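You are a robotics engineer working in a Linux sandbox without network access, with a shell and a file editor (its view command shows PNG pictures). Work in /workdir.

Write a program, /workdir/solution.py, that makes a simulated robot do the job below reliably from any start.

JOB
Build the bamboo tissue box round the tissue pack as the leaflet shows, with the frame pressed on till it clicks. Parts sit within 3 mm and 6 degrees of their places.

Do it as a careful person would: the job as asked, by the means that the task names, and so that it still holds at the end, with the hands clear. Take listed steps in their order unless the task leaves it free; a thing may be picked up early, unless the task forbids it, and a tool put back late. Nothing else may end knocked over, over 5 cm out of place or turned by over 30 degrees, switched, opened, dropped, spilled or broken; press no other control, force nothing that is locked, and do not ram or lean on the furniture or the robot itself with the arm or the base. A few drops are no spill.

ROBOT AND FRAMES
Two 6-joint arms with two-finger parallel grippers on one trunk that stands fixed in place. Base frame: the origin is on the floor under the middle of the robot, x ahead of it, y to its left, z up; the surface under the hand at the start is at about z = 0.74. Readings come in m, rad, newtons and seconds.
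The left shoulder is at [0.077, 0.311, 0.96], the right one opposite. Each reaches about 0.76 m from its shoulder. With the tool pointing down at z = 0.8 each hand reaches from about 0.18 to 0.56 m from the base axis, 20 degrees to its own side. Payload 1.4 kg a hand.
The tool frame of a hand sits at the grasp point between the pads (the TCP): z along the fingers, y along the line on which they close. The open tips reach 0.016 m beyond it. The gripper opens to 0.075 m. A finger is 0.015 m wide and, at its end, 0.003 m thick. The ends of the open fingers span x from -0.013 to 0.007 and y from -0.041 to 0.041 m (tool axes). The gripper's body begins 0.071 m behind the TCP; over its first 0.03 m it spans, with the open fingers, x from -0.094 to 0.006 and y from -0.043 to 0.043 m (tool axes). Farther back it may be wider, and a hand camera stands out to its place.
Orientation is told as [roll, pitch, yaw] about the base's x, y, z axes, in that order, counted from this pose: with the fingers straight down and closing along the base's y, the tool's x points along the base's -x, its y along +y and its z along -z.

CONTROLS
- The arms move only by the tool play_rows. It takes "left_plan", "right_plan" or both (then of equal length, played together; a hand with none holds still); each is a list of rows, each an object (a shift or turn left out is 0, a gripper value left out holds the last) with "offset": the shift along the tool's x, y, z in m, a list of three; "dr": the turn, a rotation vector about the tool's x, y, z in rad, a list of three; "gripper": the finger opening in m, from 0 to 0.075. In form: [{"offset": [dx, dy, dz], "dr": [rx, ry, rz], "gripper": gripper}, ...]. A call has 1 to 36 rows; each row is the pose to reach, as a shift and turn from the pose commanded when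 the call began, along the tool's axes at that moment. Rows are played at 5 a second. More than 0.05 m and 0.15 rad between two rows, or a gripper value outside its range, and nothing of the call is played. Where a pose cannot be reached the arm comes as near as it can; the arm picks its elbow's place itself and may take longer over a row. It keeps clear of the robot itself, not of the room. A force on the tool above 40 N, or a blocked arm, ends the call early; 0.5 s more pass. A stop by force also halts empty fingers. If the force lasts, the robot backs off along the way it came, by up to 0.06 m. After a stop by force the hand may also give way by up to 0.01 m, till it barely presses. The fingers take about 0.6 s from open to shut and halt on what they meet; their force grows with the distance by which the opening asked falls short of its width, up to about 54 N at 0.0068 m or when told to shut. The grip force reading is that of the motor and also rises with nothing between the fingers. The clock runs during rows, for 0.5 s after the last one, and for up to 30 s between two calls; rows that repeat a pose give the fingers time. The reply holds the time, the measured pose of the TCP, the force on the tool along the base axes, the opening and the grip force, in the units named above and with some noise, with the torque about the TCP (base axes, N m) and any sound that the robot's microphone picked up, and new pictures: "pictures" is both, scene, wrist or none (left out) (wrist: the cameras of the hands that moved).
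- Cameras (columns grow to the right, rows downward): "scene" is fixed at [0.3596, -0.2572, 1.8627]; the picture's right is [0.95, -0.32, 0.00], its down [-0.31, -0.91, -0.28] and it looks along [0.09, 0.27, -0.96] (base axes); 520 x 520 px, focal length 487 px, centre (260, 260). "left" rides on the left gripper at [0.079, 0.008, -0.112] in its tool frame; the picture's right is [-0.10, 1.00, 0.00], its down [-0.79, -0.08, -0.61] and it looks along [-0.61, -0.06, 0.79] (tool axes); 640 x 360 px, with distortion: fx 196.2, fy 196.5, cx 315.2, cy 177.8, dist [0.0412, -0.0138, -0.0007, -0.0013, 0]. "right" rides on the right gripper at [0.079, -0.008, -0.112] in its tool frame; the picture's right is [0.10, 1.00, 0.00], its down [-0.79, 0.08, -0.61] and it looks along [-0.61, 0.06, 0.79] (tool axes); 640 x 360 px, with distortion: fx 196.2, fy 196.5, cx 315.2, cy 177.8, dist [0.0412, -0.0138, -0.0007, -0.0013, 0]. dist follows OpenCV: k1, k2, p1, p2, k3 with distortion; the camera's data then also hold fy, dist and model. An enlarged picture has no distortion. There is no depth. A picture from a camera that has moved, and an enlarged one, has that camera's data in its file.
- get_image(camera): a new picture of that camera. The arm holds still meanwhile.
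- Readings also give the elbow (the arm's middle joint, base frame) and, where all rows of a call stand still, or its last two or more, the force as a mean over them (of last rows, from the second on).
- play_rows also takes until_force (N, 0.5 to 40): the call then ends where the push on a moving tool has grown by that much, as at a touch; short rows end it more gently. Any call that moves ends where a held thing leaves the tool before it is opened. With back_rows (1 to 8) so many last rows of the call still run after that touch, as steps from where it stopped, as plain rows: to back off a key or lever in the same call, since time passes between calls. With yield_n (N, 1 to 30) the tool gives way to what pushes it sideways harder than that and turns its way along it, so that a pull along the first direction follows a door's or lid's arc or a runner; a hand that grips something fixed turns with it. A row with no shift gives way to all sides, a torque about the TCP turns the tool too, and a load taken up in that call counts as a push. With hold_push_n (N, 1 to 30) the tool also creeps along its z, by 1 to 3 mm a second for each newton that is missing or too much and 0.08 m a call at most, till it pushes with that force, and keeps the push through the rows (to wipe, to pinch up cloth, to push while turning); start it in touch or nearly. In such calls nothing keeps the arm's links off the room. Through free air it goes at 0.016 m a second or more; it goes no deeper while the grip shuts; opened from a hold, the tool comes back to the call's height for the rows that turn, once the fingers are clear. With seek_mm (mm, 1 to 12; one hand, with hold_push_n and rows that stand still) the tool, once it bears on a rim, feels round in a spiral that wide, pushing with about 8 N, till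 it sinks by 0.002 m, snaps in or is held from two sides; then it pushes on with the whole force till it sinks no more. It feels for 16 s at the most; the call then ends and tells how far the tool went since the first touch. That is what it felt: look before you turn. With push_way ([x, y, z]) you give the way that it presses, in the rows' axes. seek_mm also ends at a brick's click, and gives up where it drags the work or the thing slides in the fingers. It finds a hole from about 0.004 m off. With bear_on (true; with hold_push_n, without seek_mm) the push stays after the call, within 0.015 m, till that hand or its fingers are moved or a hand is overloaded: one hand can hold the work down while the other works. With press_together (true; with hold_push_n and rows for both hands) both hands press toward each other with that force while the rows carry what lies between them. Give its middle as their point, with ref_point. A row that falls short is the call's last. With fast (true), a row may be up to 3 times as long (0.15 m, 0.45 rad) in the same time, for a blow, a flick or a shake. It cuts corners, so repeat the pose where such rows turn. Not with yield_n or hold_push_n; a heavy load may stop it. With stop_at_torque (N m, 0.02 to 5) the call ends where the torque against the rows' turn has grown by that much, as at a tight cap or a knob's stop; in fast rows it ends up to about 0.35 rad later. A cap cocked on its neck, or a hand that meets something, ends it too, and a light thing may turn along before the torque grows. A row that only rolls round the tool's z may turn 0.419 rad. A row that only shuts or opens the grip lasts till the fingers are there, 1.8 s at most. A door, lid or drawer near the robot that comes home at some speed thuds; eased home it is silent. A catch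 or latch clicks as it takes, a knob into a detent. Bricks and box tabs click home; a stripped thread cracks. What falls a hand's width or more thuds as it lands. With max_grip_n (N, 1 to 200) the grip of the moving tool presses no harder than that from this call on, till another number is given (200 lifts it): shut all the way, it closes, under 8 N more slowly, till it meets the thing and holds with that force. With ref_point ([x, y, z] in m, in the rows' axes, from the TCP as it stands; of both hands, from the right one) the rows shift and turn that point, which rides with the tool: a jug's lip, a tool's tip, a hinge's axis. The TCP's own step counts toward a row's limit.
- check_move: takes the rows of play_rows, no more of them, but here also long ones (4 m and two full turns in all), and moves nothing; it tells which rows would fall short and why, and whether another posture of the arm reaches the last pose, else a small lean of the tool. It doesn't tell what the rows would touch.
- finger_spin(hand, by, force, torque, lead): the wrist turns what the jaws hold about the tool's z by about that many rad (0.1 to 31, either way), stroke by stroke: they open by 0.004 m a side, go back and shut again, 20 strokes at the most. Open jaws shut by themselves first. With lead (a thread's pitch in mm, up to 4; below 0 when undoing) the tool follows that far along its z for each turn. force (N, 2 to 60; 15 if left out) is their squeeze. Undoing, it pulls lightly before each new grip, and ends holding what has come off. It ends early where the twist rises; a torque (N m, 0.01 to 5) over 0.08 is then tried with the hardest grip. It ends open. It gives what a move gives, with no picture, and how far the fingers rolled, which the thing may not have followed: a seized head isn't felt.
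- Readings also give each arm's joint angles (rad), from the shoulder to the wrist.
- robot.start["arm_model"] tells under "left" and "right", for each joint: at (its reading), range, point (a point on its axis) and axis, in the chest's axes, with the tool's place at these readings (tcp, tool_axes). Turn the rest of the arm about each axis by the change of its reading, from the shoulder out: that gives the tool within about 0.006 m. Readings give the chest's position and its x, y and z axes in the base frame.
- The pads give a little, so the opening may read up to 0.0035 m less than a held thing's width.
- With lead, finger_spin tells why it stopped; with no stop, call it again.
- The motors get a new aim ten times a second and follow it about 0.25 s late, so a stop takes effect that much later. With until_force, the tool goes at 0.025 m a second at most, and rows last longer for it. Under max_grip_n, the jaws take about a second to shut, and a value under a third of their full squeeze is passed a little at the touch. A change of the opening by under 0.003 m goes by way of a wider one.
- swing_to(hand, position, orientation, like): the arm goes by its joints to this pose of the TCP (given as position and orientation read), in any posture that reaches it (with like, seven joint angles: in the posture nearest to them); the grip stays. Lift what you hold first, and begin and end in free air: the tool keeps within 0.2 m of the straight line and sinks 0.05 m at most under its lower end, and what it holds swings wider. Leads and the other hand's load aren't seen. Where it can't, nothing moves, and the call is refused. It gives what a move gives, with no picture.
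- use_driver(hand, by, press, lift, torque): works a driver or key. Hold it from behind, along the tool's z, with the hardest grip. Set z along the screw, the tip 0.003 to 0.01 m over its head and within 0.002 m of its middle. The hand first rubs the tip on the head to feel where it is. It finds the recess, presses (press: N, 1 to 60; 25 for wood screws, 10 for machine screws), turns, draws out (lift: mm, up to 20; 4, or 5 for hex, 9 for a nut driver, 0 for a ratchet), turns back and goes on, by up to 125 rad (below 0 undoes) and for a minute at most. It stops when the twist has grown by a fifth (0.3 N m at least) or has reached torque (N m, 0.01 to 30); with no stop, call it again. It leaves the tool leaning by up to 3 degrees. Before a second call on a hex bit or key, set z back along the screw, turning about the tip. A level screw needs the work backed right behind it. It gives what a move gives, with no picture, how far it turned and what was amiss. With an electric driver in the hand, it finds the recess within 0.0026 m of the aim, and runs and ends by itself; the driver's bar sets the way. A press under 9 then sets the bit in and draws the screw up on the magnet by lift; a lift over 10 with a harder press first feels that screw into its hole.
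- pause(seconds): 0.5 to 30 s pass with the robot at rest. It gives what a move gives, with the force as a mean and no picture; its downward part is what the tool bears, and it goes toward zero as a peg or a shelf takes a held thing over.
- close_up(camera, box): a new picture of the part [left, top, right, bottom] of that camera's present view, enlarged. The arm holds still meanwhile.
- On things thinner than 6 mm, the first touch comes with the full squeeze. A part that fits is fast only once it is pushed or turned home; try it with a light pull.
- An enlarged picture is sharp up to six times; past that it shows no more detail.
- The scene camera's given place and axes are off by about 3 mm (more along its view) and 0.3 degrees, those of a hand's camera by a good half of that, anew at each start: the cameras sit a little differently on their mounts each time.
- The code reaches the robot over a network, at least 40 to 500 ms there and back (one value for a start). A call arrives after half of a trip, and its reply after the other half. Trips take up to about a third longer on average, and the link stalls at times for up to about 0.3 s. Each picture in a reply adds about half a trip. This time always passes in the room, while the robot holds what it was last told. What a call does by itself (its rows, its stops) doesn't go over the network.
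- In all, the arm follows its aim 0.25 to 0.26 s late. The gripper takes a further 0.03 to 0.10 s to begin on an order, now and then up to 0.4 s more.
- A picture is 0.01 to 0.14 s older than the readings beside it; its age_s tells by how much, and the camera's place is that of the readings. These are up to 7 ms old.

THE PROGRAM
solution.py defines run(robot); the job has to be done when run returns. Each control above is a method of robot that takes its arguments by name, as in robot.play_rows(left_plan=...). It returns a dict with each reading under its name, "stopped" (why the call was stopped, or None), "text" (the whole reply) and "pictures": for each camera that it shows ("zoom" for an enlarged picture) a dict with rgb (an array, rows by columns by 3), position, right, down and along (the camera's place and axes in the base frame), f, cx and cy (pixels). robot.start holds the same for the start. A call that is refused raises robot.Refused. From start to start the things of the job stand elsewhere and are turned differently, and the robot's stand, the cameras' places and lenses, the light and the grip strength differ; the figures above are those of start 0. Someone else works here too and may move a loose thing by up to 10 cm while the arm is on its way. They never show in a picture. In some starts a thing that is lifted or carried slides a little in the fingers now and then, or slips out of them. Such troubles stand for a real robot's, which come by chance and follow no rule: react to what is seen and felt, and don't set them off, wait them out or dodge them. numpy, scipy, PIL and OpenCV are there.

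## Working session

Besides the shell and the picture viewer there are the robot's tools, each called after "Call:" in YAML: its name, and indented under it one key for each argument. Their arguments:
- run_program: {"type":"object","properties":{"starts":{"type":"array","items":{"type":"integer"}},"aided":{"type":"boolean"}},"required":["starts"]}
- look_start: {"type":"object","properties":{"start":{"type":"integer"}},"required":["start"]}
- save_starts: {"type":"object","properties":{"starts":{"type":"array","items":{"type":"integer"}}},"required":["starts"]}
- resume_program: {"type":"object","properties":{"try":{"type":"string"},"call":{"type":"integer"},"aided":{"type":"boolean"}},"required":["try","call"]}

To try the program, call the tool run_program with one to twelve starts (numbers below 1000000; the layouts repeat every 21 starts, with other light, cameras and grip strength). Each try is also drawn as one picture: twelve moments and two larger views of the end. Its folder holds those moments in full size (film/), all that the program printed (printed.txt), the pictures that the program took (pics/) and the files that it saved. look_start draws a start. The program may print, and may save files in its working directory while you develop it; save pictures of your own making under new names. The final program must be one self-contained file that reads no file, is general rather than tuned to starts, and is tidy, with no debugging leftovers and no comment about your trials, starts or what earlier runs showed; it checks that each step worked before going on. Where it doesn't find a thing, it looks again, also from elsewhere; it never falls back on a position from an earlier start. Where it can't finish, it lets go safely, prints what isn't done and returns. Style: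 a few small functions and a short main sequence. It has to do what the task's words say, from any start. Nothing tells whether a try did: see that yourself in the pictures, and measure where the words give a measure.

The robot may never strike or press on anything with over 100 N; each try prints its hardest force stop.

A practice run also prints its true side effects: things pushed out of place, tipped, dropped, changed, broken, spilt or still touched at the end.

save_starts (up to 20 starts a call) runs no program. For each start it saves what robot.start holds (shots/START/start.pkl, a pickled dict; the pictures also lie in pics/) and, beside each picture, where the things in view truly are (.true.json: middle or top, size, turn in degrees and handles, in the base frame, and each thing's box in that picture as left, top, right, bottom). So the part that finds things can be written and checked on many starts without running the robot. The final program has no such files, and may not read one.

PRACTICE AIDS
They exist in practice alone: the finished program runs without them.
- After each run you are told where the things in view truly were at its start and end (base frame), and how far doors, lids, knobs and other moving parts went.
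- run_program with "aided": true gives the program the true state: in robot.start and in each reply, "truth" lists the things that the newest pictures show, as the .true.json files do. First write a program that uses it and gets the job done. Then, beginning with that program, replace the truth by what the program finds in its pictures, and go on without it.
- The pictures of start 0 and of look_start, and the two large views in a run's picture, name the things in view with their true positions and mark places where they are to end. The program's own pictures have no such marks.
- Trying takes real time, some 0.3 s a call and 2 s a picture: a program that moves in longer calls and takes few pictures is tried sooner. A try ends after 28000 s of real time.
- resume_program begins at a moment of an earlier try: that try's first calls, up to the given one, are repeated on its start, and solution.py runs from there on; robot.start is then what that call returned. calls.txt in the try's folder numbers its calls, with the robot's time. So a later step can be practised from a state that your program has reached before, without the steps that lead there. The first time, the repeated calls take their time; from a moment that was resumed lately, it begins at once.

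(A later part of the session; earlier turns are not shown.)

```bash
cd /workdir; cat src/e_arm.py
```

```text
# ---------------------------------------------------------------- an arm that learns where its hand truly is

CRUISE = TABLE + 0.128
PLATFORM = np.array([0.17, 0.48, 0.865])
WIDE_OPEN = 0.075
ERROR_SPREAD = np.r_[[0.025] * 3, [0.05] * 3, [0.012] * 3, 0.006, 0.015, 0.002, [0.002] * 3, [0.008] * 3]
MODEL_NOISE = np.diag([0.0013] * 3 + [0.006] * 3) ** 2
OUTERMOST = np.vstack([HOUSING, blades(WIDE_OPEN)])
OUTERMOST = OUTERMOST[ConvexHull(OUTERMOST).vertices]
STICKING = np.array([0.0007] * 3 + [0.002] * 3)
IN_HAND = np.array([0.0006, 0.0003, 0.0004, 0.006, 0.012, 0.006])
SLID, PUSHED = np.array([0.004, 0.0003, 0.004, 0.006, 0.06, 0.006]), np.array([0.012, 0.012, 0, 0, 0, 0.15])
PARKS = {"back": (0.01, 0.58, 0.97), "aside": (0.19, 0.67, 0.95), "laden": (0.29, 0.47, 0.93)}


def read_pose(reply, hand):
    return pose(reply[hand + "_position"], Rotation.from_euler("xyz", reply[hand + "_orientation"]).as_matrix() @ DOWN)


def tool_at(position, yaw=0.0, tilt=0.0, lean=0.0):
    """A tool pose from fingers-down: tilted about the closing line, leant across it, then turned."""
    return pose(position, rot(Z * yaw) @ rot(X * lean) @ rot(-Y * tilt) @ DOWN)


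class Arm:
    """Poses given to an arm are true ones; it converts them with a model of its errors fitted to its pictures."""

    def __init__(self, robot, bench, hand):
        self.robot, self.bench, self.hand = robot, bench, hand
        self.reading = self.command = read_pose(robot.start, hand)
        self.lens = robot.start["pictures"][hand]
        self.mount = inv(self.reading) @ camera_pose(self.lens)
        self.gap, self.force, self.heard = WIDE_OPEN, np.zeros(3), ""
        self.load, self.grasp, self.grip, self.first_grip = None, None, None, None
        self.lag, self.adrift, self.parked, self.view = np.zeros(6), True, None, None
        self.shots, self.residue, self.covariance = [], np.zeros(6), np.diag(ERROR_SPREAD ** 2)
        self.set_errors(np.zeros(len(ERROR_SPREAD)))

    # the model: offsets of the joints, a shift that the joints share, a lean of the shoulder, an offset of the tool

    def set_errors(self, errors):
        shoulder = pose(SHOULDER[self.hand])
        self.errors = errors
        self.root = shoulder @ pose(matrix=rot(errors[9:12])) @ inv(shoulder)
        self.end = nudged(np.eye(4), errors[12:])

    def model(self, q):
        """The tool's pose at these readings, and how it changes with the errors."""
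        shares = joint_shares(self.hand, q)
        tool, points, axes = chain(self.hand, q + self.errors[:6] + shares @ self.errors[6:9])
        tool = self.root @ tool @ self.end
        joints = twists(tool, apply(self.root, points), axes @ self.root[:3, :3].T)
        own_axes = np.kron(np.eye(2), tool[:3, :3].T)
        return tool, np.vstack([joints, shares.T @ joints, twists(tool, SHOULDER[self.hand], np.eye(3)), own_axes]).T

    def learn(self, reading, tool, noise):
        q = inverse(self.hand, reading)[0]
        self.shots.append((q, tool, inv(MODEL_NOISE + noise)))
        for _ in range(2):
            information, pull = np.diag(ERROR_SPREAD ** -2.0), -self.errors / ERROR_SPREAD ** 2
            for angles, seen, weight in self.shots:
                expected, rates = self.model(angles)
                information = information + rates.T @ weight @ rates
                pull = pull + rates.T @ weight @ gap_between(seen, expected)
            self.covariance = inv(information)
            self.set_errors(self.errors + self.covariance @ pull)
        self.residue = gap_between(tool, self.model(q)[0])

    def true(self, reading):
        return nudged(self.model(inverse(self.hand, reading)[0])[0], self.residue)

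    @property
    def tool(self):
        return self.true(self.reading)

    def joints(self, tool, rounds=0):
        """The readings for a tool pose, refined in rounds, and the room left: in rad at the joints' ends, in dm of reach."""
        bare, shift = inv(self.root) @ nudged(tool, -self.residue) @ inv(self.end), self.errors[6:9]
        out = tool[:3, 3] - SHOULDER[self.hand]
        gain = shift[:2] @ out[:2] / norm(out[:2])
        q, spare = inverse(self.hand, shifted(bare, -shift), abs(gain))
        q = q - self.errors[:6]
        for _ in range(rounds):
            q = inverse(self.hand, bare, abs(gain) - gain)[0] - self.errors[:6] - joint_shares(self.hand, q) @ shift
        return q, min((q - Q_LOW).min(), (Q_HIGH - q).min(), 10 * (spare - 0.001))

    def room(self, tool):
        """The room left at a pose; none if the hand would meet the platform or the arm's own foot."""
        q, room = self.joints(tool)
        if room < -0.02 or tool[0, 3] > 0.38:
            return room
        points = apply(forward(self.hand, q), OUTERMOST)
        foot = norm(points[:, :2] - SHOULDER[self.hand][:2], axis=1) < 0.09
        return -1.0 if foot.any() or (np.abs(points) < PLATFORM).all(axis=1).any() else room

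    # free space

    def fits(self, tool, gap, relief):
        """Whether the hand and the forearm keep clear of the things at this pose."""
        if not (relief.clears(apply(tool, blades(gap))) and relief.clears(apply(tool, HOUSING), wide=True)):
            return False
        elbow, wrist, hand = chain(self.hand, inverse(self.hand, tool)[0])[1][2:5]
        spine = np.vstack([np.linspace(wrist, hand, 4), np.linspace(wrist, (wrist + elbow) / 2, 6)])
        return relief.clears((spine[:, None] + LINK).reshape(-1, 3), wide=True)

    def within_reach(self, tool, room=0.03):
        """This pose, drawn toward the shoulder or away from it as far as needed."""
        inward = (SHOULDER[self.hand] - tool[:3, 3]) * (1, 1, 0)
        inward *= math.copysign(1 / norm(inward), norm(inward) - 0.38)
        return next((t for t in (shifted(tool, inward * d) for d in np.arange(0, 0.2, 0.005)) if self.room(t) > room), None)

    def way_up(self, tool, cargo):
        """Poses that raise the hand, and these points riding with it, above everything on the table."""
        rise = CRUISE - apply(tool, np.vstack([OUTERMOST, cargo]))[:, 2].min()
        poses = [tool]
        for _ in range(math.ceil(rise / 0.015)):
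            poses.append(self.within_reach(shifted(poses[-1], Z * 0.015), 0.0))
            if poses[-1] is None:
                return None
        return poses

    def cargo(self):
        return apply(self.grip, np.vstack(self.load.shape.corners)) if self.load else np.zeros((0, 3))

    # moving

    def note(self, reply):
        self.reading, self.gap = read_pose(reply, self.hand), reply[self.hand + "_finger_gap"]
        self.force = np.array(reply.get(self.hand + "_mean force", reply[self.hand + "_force"]))
        self.heard += " ".join(line for line in reply["text"].splitlines() if line.startswith("heard"))
        if self.load:
            self.load.pose = self.tool @ self.grip
        return reply

    def closed_on(self, grasp):
        return max(0.001, grasp.width - 0.006) < self.gap < grasp.width + 0.004

    def check_hold(self):
        if self.load and not self.closed_on(self.grasp):
            body, self.load = self.load, None
            self.bench.drop(body)
            self.set_gap(self.grasp.gap)
            raise Trouble(f"the {body.kind} slipped out")

    def play(self, readings, gap=None, **options):
        """Plays poses as they are read; tells why it stopped, if it did."""
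        self.parked = None
        for first in range(0, len(readings), 36):
            way = [self.command] + readings[first:first + 36]
            steps = [inv(self.command) @ reading for reading in way[1:]]
            rows = [{"offset": step[:3, 3].tolist(), "dr": rotvec(step).tolist()} for step in steps]
            if gap is not None:
                rows[0]["gripper"] = float(gap)
            reply = self.note(self.robot.play_rows(**{self.hand + "_plan": rows}, **options))
            self.command = way[-1]
            if "is now the measured one" in reply["text"]:
                self.command, self.adrift = self.reading, True
            elif reply["stopped"] or "out of reach" in reply["text"]:
                passed = [t for pair in zip(way, way[1:]) for t in between(*pair, 0.0005, 0.005)]
                self.command, self.adrift = min(passed, key=lambda t: norm(gap_between(t, self.reading) / STICKING)), True
            self.check_hold()
            if reply["stopped"]:
                return reply["stopped"]
        return None

    def follow(self, poses, pace=0.04, rest=0, gap=None, **options):
        readings = [self.command]
        for tool in poses:
            q, room = self.joints(tool, 4)
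            if room < -0.1:
                raise Trouble("the way is out of reach")
            readings += between(readings[-1], forward(self.hand, np.clip(q, Q_LOW, Q_HIGH)), pace, 0.14)
        return self.play(readings[1:] + readings[-1:] * rest, gap, **options)

    def line(self, goal, pace=0.02, **options):
        return self.follow(between(self.true(self.command), goal, pace), **options)

    def note_lag(self):
        """Notes, in free air, how far the hand hangs off its command, leaving out what is mere sticking."""
        lag = gap_between(self.true(self.command), self.tool)
        self.lag = lag - np.clip(lag, -STICKING, STICKING)

    def steer(self, goal, pace=0.004, **options):
        return self.line(nudged(goal, self.lag), pace, **options)

    def feel(self, goal, force):
        """Steers on till something holds the hand; a stop from which it gets on again was mere friction."""
        for _ in range(4):
            start = self.reading
            if not self.steer(goal, until_force=force):
                return True
            if norm(self.reading[:3, 3] - start[:3, 3]) < 0.002:
                break
        return False

    def set_gap(self, gap, **options):
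        self.play([self.command], gap, **options)

    def settle(self, reading):
        """Commands a pose outright, in free air, so that the command is known again."""
        angles = Rotation.from_matrix(reading[:3, :3] @ DOWN).as_euler("xyz")
        self.note(self.robot.swing_to(hand=self.hand, position=reading[:3, 3].tolist(), orientation=angles.tolist()))
        self.command, self.adrift = reading, False

    def travel(self, goal, gap=None):
        """Goes up, across above everything, and down to the goal."""
        cargo = self.cargo()
        up, down = self.way_up(self.true(self.command), cargo), self.way_up(goal, cargo)
        if not (up and down):
            raise Trouble("no way up")
        start, end = self.joints(up[-1], 4)[0], self.joints(down[-1], 4)[0]
        count = math.ceil((np.abs(end - start).max() + np.abs(end - start).sum()) / 0.24)
        across = [nudged(self.model(q)[0], self.residue) for q in np.linspace(start, end, count + 1)[1:-1]]
        across = [(self.way_up(tool, cargo) or [tool])[-1] for tool in across]
        rise, onward = up[2::2] + up[-1:], across + down[-1:] + down[-3:0:-2] + [goal, goal]
        if gap is None or len(up) == 1:
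            stopped = self.follow(rise + onward, gap=gap)
        else:
            stopped = self.follow(rise) or self.follow(onward, gap=gap)
        if stopped:
            raise Trouble(stopped)
        if self.adrift:
            self.settle(self.command)
        self.note_lag()

    def park(self, place="back"):
        position = np.array(PARKS["laden" if self.load else place]) * (1, SIDE[self.hand], 1)
        out = position - SHOULDER[self.hand]
        if self.parked != place:
            self.travel(tool_at(position, math.atan2(out[1], out[0])))
            self.parked = place

    # looking

    def overview(self):
        return self.picture(apply(self.tool @ self.mount, [Z]), 640)

    def picture(self, points, least=160):
        """An enlarged view of these points, taken at rest."""
        self.note(self.robot.pause(seconds=0.5))
        self.check_hold()
        local = apply(inv(self.tool @ self.mount), points)
        pixels = self.lens["f"] * local[:, :2] / np.maximum(local[:, 2:], 0.02) + (self.lens["cx"], self.lens["cy"])
        box = box_round(np.vstack([pixels - 20, pixels + 20]), np.array([640, 360]), least, 16 / 9)
        picture = self.robot.close_up(camera=self.hand, box=box)["pictures"]["zoom"]
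        self.given = inv(self.reading) @ camera_pose(picture)  # DEBUG
        return View(picture, self.tool @ self.mount)

    def find_fingers(self):
        """Finds where the camera sits on the hand, from the fingertips in its picture."""
        view = self.picture(apply(self.tool, [(0, -0.045, 0.01), (0, 0.045, 0.01)]), 150)
        hand = gripper(self.tool, WIDE_OPEN)
        fit = Fit(view, hand, [Freedom(hand, self.tool, (0.0025, 0.0025, 0.0025, 0, 0, 0))])
        print("fingers", self.hand, round(fit.support(*hand), 2), fit.amount * 2.5, mm(gap_between(self.given, self.mount)))  # DEBUG
        if fit.support(*hand) < 0.6:
            return False
        offset = inv(self.tool) @ fit.motions()[0] @ self.tool
        self.mount = inv(offset) @ self.mount
        self.shots = [(q, seen @ offset, weight) for q, seen, weight in self.shots]
        return True

    def fit(self, view, things, doubt, loose):
        """Fits the things and the part in hand; the first freedom stands for the error in the hand's own pose."""
        tool, held = self.tool, [self.load] if self.load else []
        freedoms = [Freedom(things, pose(tool[:3, 3]), doubt)]
        freedoms += [Freedom(self.bench.group(body), body.pose, loose.get(body, slack(body))) for body in things]
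        freedoms += [Freedom(held, tool, loose.get(body, IN_HAND)) for body in held]
        return Fit(view, things + held + gripper(tool, self.gap), freedoms)

    def look(self, *focus, loose=(), least=320):
        """Fits the things in view to a picture of the focus; tells whether each of the focus was found."""
        view = self.picture(np.vstack([body.points() for body in focus]), least)
        tool, rates, loose = self.tool, self.model(inverse(self.hand, self.reading)[0])[1], dict(loose)
        in_view = [body.base or body for body in self.bench.bodies if body in focus or view.inside(view.project(body.points()), -30).any()]
        things = [body for body in self.bench.without(self.load) if (body.base or body) in in_view]
        things.sort(key=lambda body: body.base is not None)
        doubt = np.linalg.cholesky(rates @ self.covariance @ rates.T + MODEL_NOISE)
        if self.load:
            self.load.pose = tool @ self.first_grip
        fit = self.fit(view, things, doubt, loose)
        for body in [body for body in focus if not body.base and not body.fallen and body not in loose]:
            group, wider = self.bench.group(body), {**loose, body: SLID if body is self.load else PUSHED}
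            if body is self.load or fit.support(*group) < 0.8:
                other = self.fit(view, things, doubt, wider)
                print("   wide", body.kind, round(fit.support(*group), 2), round(other.support(*group), 2), round(other.score - fit.score, 1), mm(gap_between(inv(tool) @ other.pose_of(body), inv(tool) @ body.pose)))  # DEBUG
                risen = body is self.load and other.pose_of(body)[2, 3] > fit.pose_of(body)[2, 3]
                if other.support(*group) > fit.support(*group) + 0.1 and other.score > fit.score + 3 and not risen:
                    print("SHIFTED", body.kind)  # DEBUG
                    fit, loose = other, wider
        record(self, fit, focus)  # DEBUG
        needed = [0.3 if body is self.load else 0.62 if loose.get(body) is PUSHED else 0.45 for body in focus]
        if any(fit.support(*self.bench.group(body)) < share for body, share in zip(focus, needed)):
            return False
        back = inv(fit.motions()[0])
        found = [body for body in things if body in focus or not body.base and fit.support(*self.bench.group(body)) > 0.45]
        for body, at in [(body, back @ fit.pose_of(body)) for body in found]:
            self.bench.shift(body, at)
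            if body.fallen and body in focus and np.abs(body.points() - apply(levelled(at), np.vstack(body.shape.corners))).max() < 0.005:
                body.pose, body.fallen = levelled(at), False
        if things:
            self.learn(self.reading, back @ tool, doubt @ inv(fit.information)[:6, :6] @ doubt.T)
        if self.load:
            self.grip = inv(tool) @ fit.pose_of(self.load)
            self.first_grip = self.grip if self.load in loose else self.first_grip
            self.load.pose = self.tool @ self.grip
        self.view, view.camera = view, self.tool @ self.mount
        return True

    def calibrate(self):
        """Looks at the nearest things in several postures."""
        shoulder, fingers = SHOULDER[self.hand], False
        things = self.bench.all("stand", "rack", "board", "frame") or self.bench.bodies
        things = sorted(things, key=lambda body: norm(body.pose[:3, 3] - shoulder))[:2]
        postures = ((0, 0, 0), (1.4, 0, 0), (1.2, 0.2, -0.4), (0, 0.4, 0), (-1.4, 0, 0), (0.3, 0, 0), (-0.6, 0.2, 0))
        for (roll, tilt, lean), thing in zip(postures, itertools.cycle(things)):
            way = thing.pose[:3, 3] - shoulder
            tool = tool_at((0, 0, 0), math.atan2(way[1], way[0]) + roll * SIDE[self.hand], tilt, lean * SIDE[self.hand])
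            camera = tool @ self.mount
            aim = camera[:3, 3] + camera[:3, 2] * (camera[2, 3] + 0.17) / -camera[2, 2]
            tool = self.within_reach(shifted(tool, thing.pose[:3, 3] - aim), 0.15)
            if tool is None:
                continue
            self.travel(tool, gap=WIDE_OPEN)
            fingers = fingers or self.find_fingers()
            self.look(thing, least=480)
            if fingers and len(self.shots) >= 5:
                return
        if len(self.shots) < 3:
            raise Trouble(f"the {self.hand} hand's camera does not find the kit")
```

```bash
cd /workdir; cat src/f_plan.py src/g_steps.py
```

```text
# ---------------------------------------------------------------- planning grasps and moves

Grasp = namedtuple("Grasp", "tool width gap cost")
Move = namedtuple("Move", "arm grasp place cost")
Pull = namedtuple("Pull", "arm tool stroke")

# For each hold: quarter turns, offset across the part, width there, opening, height of the tips, slides along it, cost.
HOLDS = {
    "board": [((0,), 0, 72, 75, 16, (0, 10, 20), 0)],
    "pack": [((0,), 0, 58, 71, 22, (0, 17, 34), 0)],
    "post": [((0, 1), 0, 20, 34, 48, (0,), 0)],
    "plate": [((0,), 0, 56, 66, 1.5, (0, 15, 30), 0), ((0, 2), 21, 14, 30, 1.5, (0,), 0.2)],
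    "short": [((0,), 0, 4, 16, 61, (0, 12, 24), 0)],
    "long": [((0,), 0, 4, 16, 61, (0, 18, 36), 0)],
    "frame": [((0, 2), 49.5, 21, 36, 1.5, (0, 16, 32), 0), ((1, 3), 64.5, 21, 36, 1.5, (0, 18), 0.2)],
    "lid": [((0, 2), 30, 32, 48, 7.5, (0,), 0), ((1, 3), 45, 32, 50, 7.5, (0,), 0.5)],
    "rack": [((0, 2), 72.9, 14.2, 16.5, 13.5, (0, 24, 48), 0)],
    "stand": [((0,), 0, 50, 66, 6, (0, 55, 100), 0)],
}
TILTS = (0, 0.2, 0.4, 0.55, 0.7, 0.8, 0.95, -0.2, -0.4)
HOOKS = ((0, 0), (0.3, 0), (0.55, 0), (0.75, 0), (0.6, 1.57), (0.6, -1.57), (0.8, 1.57), (0.8, -1.57), (0.92, 1.57),
         (0.92, -1.57), (1.02, 1.4), (1.02, -1.4), (1.1, 1.3), (1.1, -1.3))
HOLDERS = {"post": "stand", "short": "rack", "long": "rack"}
WORK_AREA = np.array([(0.19, -0.58), (0.9, 0.58)])
HANDIEST = np.array([0.3, 0.0])


def on_tips(point, tool, tips=blades(0.0)):
    """The tool, turned as it is, with the lowest edge of its shut fingers, or of other tips, at this point."""
    tips = tips @ tool[:3, :3].T
    lowest = tips[tips[:, 2] < tips[:, 2].min() + 0.0005]
    return pose(point - np.r_[lowest[:, :2].mean(axis=0), lowest[:, 2].min()], tool[:3, :3])


@functools.cache
def grasps(kind):
    """The ways to hold a part, in its own frame."""
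    out = []
    for quarters, offset, width, gap, height, slides, cost in HOLDS[kind]:
        for quarter, slide, flip, tilt in itertools.product(quarters, {s * d for d in slides for s in (-1, 1)}, (0, 1), TILTS):
            tool = tool_at((0, 0, 0), flip * math.pi, tilt)
            tool = shifted(pose((0, 0, on_tips(np.zeros(3), tool)[2, 3]), tool[:3, :3]), np.array([slide, offset, height]) / 1000)
            tool = shifted(tool, -tool[:3, 2] * (1, 1, 0) * (0.002 if kind == "post" else 0.009))
            out.append(Grasp(flat(0, 0, 0, quarter * math.pi / 2) @ tool, width / 1000, gap / 1000, cost + tilt ** 2 + abs(slide) / 80))
    return out


@functools.cache
def hull_points(kind):
    """Points all over the box round a part."""
    corners = np.vstack(SHAPES[kind].corners) * 1000
    return lattice(np.minimum(corners.min(axis=0), 0), corners.max(axis=0), 9)


def free_spot(kind, at, relief):
    points = apply(at, hull_points(kind))
    points[:, 2] = TABLE + 0.006
    return relief.clears(points, wide=True) and ((points[:, :2] > WORK_AREA[0]) & (points[:, :2] < WORK_AREA[1])).all()


def accessible(arm, kind, at, grasp, relief):
    """Whether the arm can bring the part down to this pose from above, or take it up from there."""
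    tool, cargo = at @ grasp.tool, apply(inv(grasp.tool), hull_points(kind))
    if not arm.fits(tool, grasp.gap, relief):
        return False
    way = arm.way_up(tool, cargo)
    if way is None:
        return False
    for lower, upper in zip(way, way[1:]):
        drawn_in = np.abs(upper - tool)[:2, 3].max() > 1e-6
        if drawn_in and not all(relief.clears(apply(t, cargo), wide=True) and arm.fits(t, grasp.gap, relief) for t in (lower, upper)):
            return False
    return True


def catches(body, way):
    """Points behind those top edges of a part by which it can be drawn this way, each with its distance from the edge."""
    edges = body.shape.edges
    edges = edges[(np.abs(edges[:, [5, 8]]).max(axis=1) < 0.01) & (edges[:, 11] > 0.5) & (edges[:, 2] > 0.005)][::2]
    points, normals = apply(body.pose, edges[:, :3]), edges[:, 6:9] @ body.pose[:3, :3].T
    askew = np.abs(np.cross(points - body.pose[:3, 3], way)[:, 2]) / 0.03 + 8 * (1 + normals @ way)
    return [(points[k] + normals[k] * back - Z * depth, back) for k in np.argsort(askew)[:(askew < 1.3).sum()]
            for back, depth in ((0.008, 0.006), (0.014, 0.006), (0.019, 0.005))]


def distance(point, *hands):
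    """How far a point lies from the shoulder of this hand, or else from the nearer one."""
    return min(norm(point[:2] - SHOULDER[hand][:2]) for hand in hands or SHOULDER)


def tightness(room):
    return 2.5 * max(0.0, 0.25 - room) if room > 0.035 else math.inf


class Planner:
    """Chooses arms, grasps and places from what the bench holds."""

    def __init__(self, bench, arms):
        self.bench, self.arms, self.site = bench, arms, flat(*HANDIEST, TABLE, math.pi / 4)

    def choose_site(self):
        """Finds the handiest place for the box that the stand and the rack leave free."""
        relief = Relief(self.bench.all(*HOLDERS.values()))
        relief.wide = grown(relief.wide, 0.02)
        shifts = sorted(itertools.product(np.arange(0, 0.13, 0.01), np.arange(-0.14, 0.15, 0.01)), key=norm)
        sites = (flat(*(HANDIEST + shift), TABLE, math.pi / 4) for shift in shifts)
        self.site = next((at for at in sites if free_spot("board", at, relief)), self.site)

    def on_site(self, body):
        relief = Relief([body])
        relief.wide = grown(relief.wide, 0.012)
        return not free_spot("board", self.site, relief)

    def relief(self, body):
        return Relief(self.bench.without(*self.bench.group(body), *(arm.load for arm in self.arms)))

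    def ranked(self, kind, at):
        """Each arm's grasps that are within its reach at this pose, the easiest first."""
        moves = [Move(arm, grasp, at, grasp.cost + tightness(arm.room(at @ grasp.tool))) for arm in self.arms for grasp in grasps(kind)]
        return sorted((move for move in moves if move.cost < math.inf), key=lambda move: move.cost)

    def takes(self, kind, at, relief):
        return (move for move in self.ranked(kind, at) if accessible(move.arm, kind, at, move.grasp, relief))

    def holds(self, body):
        """The grasp in which a part is held, or else those in which it can be taken."""
        held = [Move(arm, arm.grasp, None, 0.0) for arm in self.arms if arm.load is body]
        return held or list(self.takes(body.kind, body.pose, self.relief(body)))

    def carry(self, body, places, takes):
        """The easiest way to bring a part to one of these places in one grasp, or None."""
        relief = self.relief(body)
        moves = [take._replace(place=at, cost=take.cost + tightness(take.arm.room(at @ take.grasp.tool))) for take in takes for at in places]
        moves = sorted((move for move in moves if move.cost < math.inf), key=lambda move: move.cost)
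        return next((move for move in moves if accessible(move.arm, body.kind, move.place, move.grasp, relief)), None)

    def spots(self, body):
        """Free places in a part's holder or on the table, those that are handy for an arm first."""
        if body.kind in HOLDERS:
            holder, others = self.bench.all(HOLDERS[body.kind])[0], self.bench.without(body)
            homes = [part.pose for part in as_packed(holder.kind, holder.pose)[1:]]
            homes = [at for at in homes if all(norm(at[:3, 3] - other.pose[:3, 3]) > 0.015 for other in others)]
            return [turned(at, quarter) for at in homes for quarter in range(0, 4, 1 if body.kind == "post" else 2)]
        relief = Relief(self.bench.without(body))
        relief.wide = grown(relief.wide, 0.016)
        grid = itertools.product(np.arange(0.26, 0.56, 0.04), np.arange(-0.48, 0.5, 0.04), np.arange(12) * math.pi / 6)
        spots = [flat(x, y, TABLE, yaw) for x, y, yaw in grid if norm(self.site[:2, 3] - (x, y)) > 0.21]
        spots = [at for at in spots if free_spot(body.kind, at, relief)]
        return sorted(spots, key=lambda at: abs(distance(at[:3, 3]) - 0.38) + 0.3 * norm(at[:3, 3] - body.pose[:3, 3]))

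    def stage(self, body, places, limit, takes):
        """A move to a free spot from which the part can go on to one of these places at less than the given cost."""
        relief = self.relief(body)
        finals = [move for at in places for move in self.ranked(body.kind, at)
                  if move.cost < limit and accessible(move.arm, body.kind, at, move.grasp, relief)]
        for spot in self.spots(body)[:400] if takes and finals else ():
            onward = (m for m in finals if m.cost + tightness(m.arm.room(spot @ m.grasp.tool)) < limit)
            move = self.carry(body, [spot], takes[:12])
            if move and any(accessible(m.arm, body.kind, spot, m.grasp, relief) for m in onward):
                return move
        return None

    def slides(self, body):
        """Shifts over the table, toward the robot or sideways, that meet nothing."""
        relief = self.relief(body)
        for way in (rot(Z * k * math.pi / 12) @ X for k in range(5, 20)):
            shifts = (way * length for length in np.arange(0.015, 0.25, 0.015))
            yield from itertools.takewhile(lambda shift: free_spot(body.kind, shifted(body.pose, shift), relief), shifts)

    def nearer(self, body):
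        """Shifts of a part, or of its holder, that bring it within reach, short ones to easy grasps first."""
        group = self.bench.group(body.base or body)
        options = [(shift, self.ranked(body.kind, shifted(body.pose, shift))[:8]) for shift in self.slides(group[0])]
        for shift, moves in sorted((pair for pair in options if pair[1]), key=lambda pair: pair[1][0].cost + 5 * norm(pair[0])):
            relief = Relief(self.bench.without(*group) + [Body(b.kind, shifted(b.pose, shift)) for b in group if b is not body])
            if any(accessible(move.arm, body.kind, move.place, move.grasp, relief) for move in moves):
                yield shift

    def hook(self, body, stroke, laden):
        """A way to catch an edge of a part and draw it along, with shut fingers or what a laden arm holds; or None."""
        own, others, points = Relief([body]), self.relief(body), catches(body, stroke / norm(stroke))
        tips = apply(laden.grip, laden.load.shape.edges[:, :3]) if laden else blades(0.0)
        arms = [arm for arm in ([laden] if laden else self.arms) if distance(body.pose[:3, 3], arm.hand) < distance(body.pose[:3, 3]) + 0.08]
        for (pitch, roll), arm, (point, back) in itertools.product(HOOKS, arms, points):
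            out = body.pose[:3, 3] - SHOULDER[arm.hand]
            tool = on_tips(point, tool_at((0, 0, 0), math.atan2(out[1], out[0]), pitch) @ flat(0, 0, 0, roll), tips)
            whole = stroke * (1 + back / norm(stroke))
            path = [shifted(tool, whole * share) for share in np.linspace(0, 1, 6)]
            if (all(arm.room(t) > 0.03 for t in path) and own.clears(apply(tool, tips)) and arm.way_up(tool, tips)
                    and all(arm.fits(t, 0.0, others) and others.clears(apply(t, tips)) for t in path)):
                return Pull(arm, tool, whole)
        return None

    def pull(self, body, laden=None):
        """The first stroke toward where a part can be grasped, else any stroke that brings it nearer, or None."""
        middle = body.pose[:3, 3]
        short = [shift for shift in self.slides(body) if norm(shift) < 0.07 and distance(middle + shift) < distance(middle) - 0.005]
        short.sort(key=lambda shift: distance(middle + shift))
        shifts = itertools.chain(itertools.islice(self.nearer(body), 20), short)
        return next(filter(None, (self.hook(body, shift * min(1.0, 0.08 / norm(shift)), laden) for shift in shifts)), None)

    def remote(self, body):
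        """Whether a part lies so far off that bare fingers would hardly catch it."""
        if distance(body.pose[:3, 3]) < 0.68 or self.holds(body):
            return False
        pull = self.pull(body)
        return pull is None or -pull.tool[2, 2] < math.cos(0.85)

    def tow(self, holder, shifts):
        """A move that slides a stand or a rack by the first of these shifts that an arm can manage, or None."""
        takes, relief = list(self.takes(holder.kind, holder.pose, Relief(self.bench.without(holder)))), self.relief(holder)
        for shift in shifts if takes else ():
            way = between(holder.pose, shifted(holder.pose, shift), 0.02)
            move = self.carry(holder, way[-1:], takes)
            if move and all(move.arm.fits(at @ move.grasp.tool, move.grasp.gap, relief) for at in way):
                return move
        return None


# ---------------------------------------------------------------- handling one part

SQUEEZE = {"pack": 20}
SETTLED = (0.002, 0.002, 0.002, 0.02, 0.02, 0.04)

# For each seat, in mm: its depth, how far a try pushes past its rim, how near to its bottom a part may be let go,
# and the play along and across the part.
Seat = namedtuple("Seat", "depth probe home along across")
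FREE = 9
SEATS = {"pack": Seat(6, 7, 3, FREE, 1.5), "post": Seat(10, 7, 5, 1.1, 1.1), "plate": Seat(0, 2, 5, FREE, FREE),
         "short": Seat(75, 5.5, 8, 2, 0.6), "long": Seat(75, 5.5, 8, 2, 0.6), "frame": Seat(8, 5, 7, 1.5, 1.5),
         "lid": Seat(6, 6, 3, 2, 2)}


def entry_height(kind, base):
    """How far above its place a part is clear of all that guides it."""
    return 0.0 if base is None else 0.014 if base.kind == "rack" else SEATS[kind].depth / 1000


def unguided(kind):
    """Whether nothing but the aim sets a part along, and across, its seat."""
    return np.array([SEATS[kind].along, SEATS[kind].across]) == FREE


def above(arm, tool, height):
    raised = arm.within_reach(shifted(tool, Z * height), 0.01)
    if raised is None:
        raise Trouble("no room above")
    return raised


def must_see(arm, *bodies, **options):
    if not arm.look(*bodies, **options):
        raise Trouble(f"the {bodies[0].kind} is not where it was")


def hover(arm, body, hold, gap):
    """Brings the hand over a pose on a part, looking at it from high up and again from near."""
    for least in (400, 320):
        way, others = arm.way_up(body.pose @ hold, arm.cargo()), Relief(arm.bench.without(arm.load, *arm.bench.group(body)))
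        if way is None or arm.room(way[0]) < 0 or not arm.fits(way[0], gap, others):
            raise Trouble(f"the {body.kind} has been moved")
        if least == 400:
            arm.travel(way[-1], gap=None if arm.load else gap)
            must_see(arm, body.base or body, least=least)
        else:
            arm.follow(way[:1:-1] or way[-1:], pace=0.02, rest=1)
            arm.note_lag()
            must_see(arm, body, least=least)


def descend(arm, body, hold):
    """Lowers the fingers round a part; if one of them lands on it, they try again a little to either side."""
    for aside in (0, 0.001, -0.001, 0.002, -0.002):
        goal = body.pose @ hold @ pose(Y * aside)
        arm.steer(above(arm, goal, 0.011 if aside else 0.024))
        arm.feel(goal, 12)
        miss = gap_between(arm.tool, goal)
        print("   at", mm(miss), body.kind, aside)  # DEBUG
        if miss[2] < 0.0032:
            return
        arm.steer(above(arm, goal, miss[2] + 0.006))
        if miss[2] > 0.009:
            break
    raise Trouble(f"the fingers met something above the {body.kind}")


def check_grooves(arm, post):
    found = find_grooves(arm.view, post, arm.bench.without(post) + gripper(arm.tool, arm.gap))
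    if abs(wrap(yaw_of(found) - yaw_of(post.pose))) > 1:
        post.pose = found
        raise Trouble("the post faces another way")


def grip(arm, body, grasp):
    hover(arm, body, grasp.tool, grasp.gap)
    if body.kind == "post":
        check_grooves(arm, body)
    descend(arm, body, grasp.tool)
    arm.set_gap(0.0, max_grip_n=SQUEEZE.get(body.kind, 200))
    if not arm.closed_on(grasp):
        arm.set_gap(grasp.gap)
        raise Trouble(f"the fingers did not close on the {body.kind}")
    arm.grasp = grasp


def pick(body, move):
    arm, lift = move.arm, entry_height(body.kind, body.base) + 0.008
    grip(arm, body, move.grasp)
    miss = gap_between(inv(arm.tool) @ body.pose @ move.grasp.tool, np.eye(4)) * (1, 0, 1, 0, 1, 0)
    arm.grip = arm.first_grip = nudged(np.eye(4), miss) @ inv(move.grasp.tool)
    arm.load, body.base, body.fallen = body, None, False
    arm.line(shifted(arm.true(arm.command), Z * lift), pace=0.005)
    arm.look(body)


def release(arm):
    arm.load = None
    arm.set_gap(arm.grasp.gap)
    arm.line(above(arm, arm.tool, 0.03), pace=0.01)


def set_down(arm, place):
    body = arm.load
    arm.travel(above(arm, place @ inv(arm.grip), 0.015))
    arm.look(body)
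    arm.feel(shifted(place, -Z * 0.002) @ inv(arm.grip), 8)
    if body.points()[:, 2].min() > TABLE + 0.005 + 0.006 * (body.kind == "lid"):
        raise Trouble(f"something lies under the {body.kind}")
    release(arm)
    body.pose = levelled(body.pose)
    must_see(arm, body, loose={body: PUSHED / 4})


class Search:
    """Guesses at how far a seat lies off the aim (along, across, turned), weighed by the tries that missed it."""

    def __init__(self, kind):
        half, seat = np.vstack(SHAPES[kind].corners).max(axis=0), SEATS[kind]
        rows = [(1000 / seat.along * np.array([1, 0, s * half[1]]), 1000 / seat.across * np.array([0, 1, s * half[0]])) for s in (-1, 1)]
        self.play = np.vstack(rows)
        self.guesses = np.random.default_rng(0).standard_t(3, (800, 3)) * (0.0005, 0.0005, 0.005)
        self.guesses[0], self.weights = 0, np.ones(800)

    def fits(self, offset):
        return np.abs((self.guesses - offset) @ self.play.T).max(axis=1) < 1

    def best(self):
        if (self.weights == 1).all():
            return np.zeros(3)
        return max(self.guesses, key=lambda guess: self.weights @ self.fits(guess) - norm(guess[:2]) * 1000)

    def missed(self, offset):
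        self.weights *= np.where(self.fits(offset), 0.15, 0.99)


def lower_in(arm, base, place):
    """Tries about a seat till the part in hand sinks into it."""
    body, search, trim = arm.load, Search(arm.load.kind), np.zeros(3)
    entry = entry_height(body.kind, base)
    foot = np.vstack(body.shape.corners) * (1, 1, 0)

    def goal(height, offset=(0, 0, 0)):
        return base.pose @ place @ flat(offset[0], offset[1], height, offset[2]) @ inv(arm.grip)

    def miss():
        return gap_between(inv(base.pose @ place) @ body.pose, np.eye(4))[[0, 1, 5]]

    def sinks(height, offset, **options):
        arm.steer(goal(height, offset), **options)
        top = apply(inv(base.pose @ place) @ body.pose, foot)[:, 2].max()
        print("   down", round(height * 1000), "top", round(top * 1000, 1), "off", mm(np.r_[offset[:2], 0, 0, 0, offset[2]])[[0, 1, 5]], mm(gap_between(inv(base.pose @ place) @ body.pose, np.eye(4))), arm.force)  # DEBUG
        return top < max(height + 0.003, SEATS[body.kind].home / 1000)

    arm.travel(above(arm, goal(entry), 0.025))
    must_see(arm, base, body)
    for attempt in range(12):
        arm.steer(goal(entry + 0.005))
        arm.note_lag()
        if attempt % 3 == 0:
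            must_see(arm, base, body)
        offset = search.best() + trim
        arm.steer(goal(entry + 0.002, offset))
        tried = miss()
        print("   tried", mm(np.r_[tried[:2], 0, 0, 0, tried[2]])[[0, 1, 5]], "grip", mm(gap_between(arm.grip, inv(arm.grasp.tool))))  # DEBUG
        if sinks(entry - SEATS[body.kind].probe / 1000, offset) and sinks(-0.002, offset, until_force=15):
            off = miss()[:2] * unguided(body.kind)
            if norm(off) < 0.001 + 0.0001 * attempt:
                return
            trim[:2] -= 0.7 * off
        else:
            search.missed(tried)
        arm.steer(goal(entry + 0.005, offset))
        if arm.adrift:
            arm.settle(arm.command)
    raise Trouble(f"the {body.kind} does not go in")


def sits_well(arm, body, place):
    """Looks at a part that has been let go, if need be from farther up too."""
    base, leeway = body.base, 0.002 if unguided(body.kind).any() else 0.003
    for rise in (0, 0.03):
        if rise:
            arm.line(above(arm, arm.tool, rise), pace=0.01)
        body.pose = base.pose @ place
        seen = arm.look(base, body, loose={body: SETTLED})
        miss = gap_between(inv(base.pose) @ body.pose, place)
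        print("SEATED", body.kind, seen, mm(miss))  # DEBUG
        if seen and norm(miss[:2]) < leeway and abs(miss[2]) < min(SEATS[body.kind].home, 5) / 1000 and norm(miss[3:]) < 0.06:
            body.pose = base.pose @ place
            return True
    return False


def seat(arm, at, base):
    body, place = arm.load, inv(base.pose) @ at
    lower_in(arm, base, place)
    release(arm)
    body.base = base
    if not sits_well(arm, body, place) and body.kind != "frame":
        body.pose, body.base, body.fallen = levelled(body.pose, max(body.pose[2, 3], TABLE + place[2, 3])), None, True
        raise Trouble(f"the {body.kind} does not sit in its place")


def drag(body, pull):
    arm, hold = pull.arm, inv(body.pose) @ pull.tool
    hover(arm, body, hold, 0.0)
    descend(arm, body, hold)
    start = shifted(body.pose @ hold, -Z * 0.005)
    arm.steer(start)
    arm.feel(shifted(start, pull.stroke), 20)
    arm.line(above(arm, arm.tool, 0.03), pace=0.01)
    body.pose = shifted(body.pose, pull.stroke * (1 - 0.012 / norm(pull.stroke)))
    must_see(arm, body, loose={body: PUSHED}, least=480)


def tow(holder, move):
    arm, shift = move.arm, move.place[:3, 3] - holder.pose[:3, 3]
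    grip(arm, holder, move.grasp)
    start = arm.tool
    arm.feel(shifted(holder.pose @ move.grasp.tool, shift), 18)
    arm.bench.shift(holder, shifted(holder.pose, gap_between(arm.tool, start)[:3] * (1, 1, 0)))
    release(arm)
    must_see(arm, holder, loose={holder: PUSHED / 4}, least=400)


def let_go(arm):
    """Lowers what the hand holds till it rests on something, and opens."""
    body = arm.load
    arm.feel(shifted(arm.tool, Z * (TABLE - body.points()[:, 2].min())), 8)
    release(arm)
    arm.bench.drop(body)


def press(arm, body, hold):
    """Presses on a part with shut fingertips; the soft arm turns the depth of the command into force."""
    hover(arm, body, hold, 0.0)
    arm.steer(shifted(body.pose @ hold, Z * 0.004))
    arm.steer(shifted(body.pose @ hold, -Z * 0.015), pace=0.002, rest=2)
    arm.line(above(arm, body.pose @ hold, 0.02))
```

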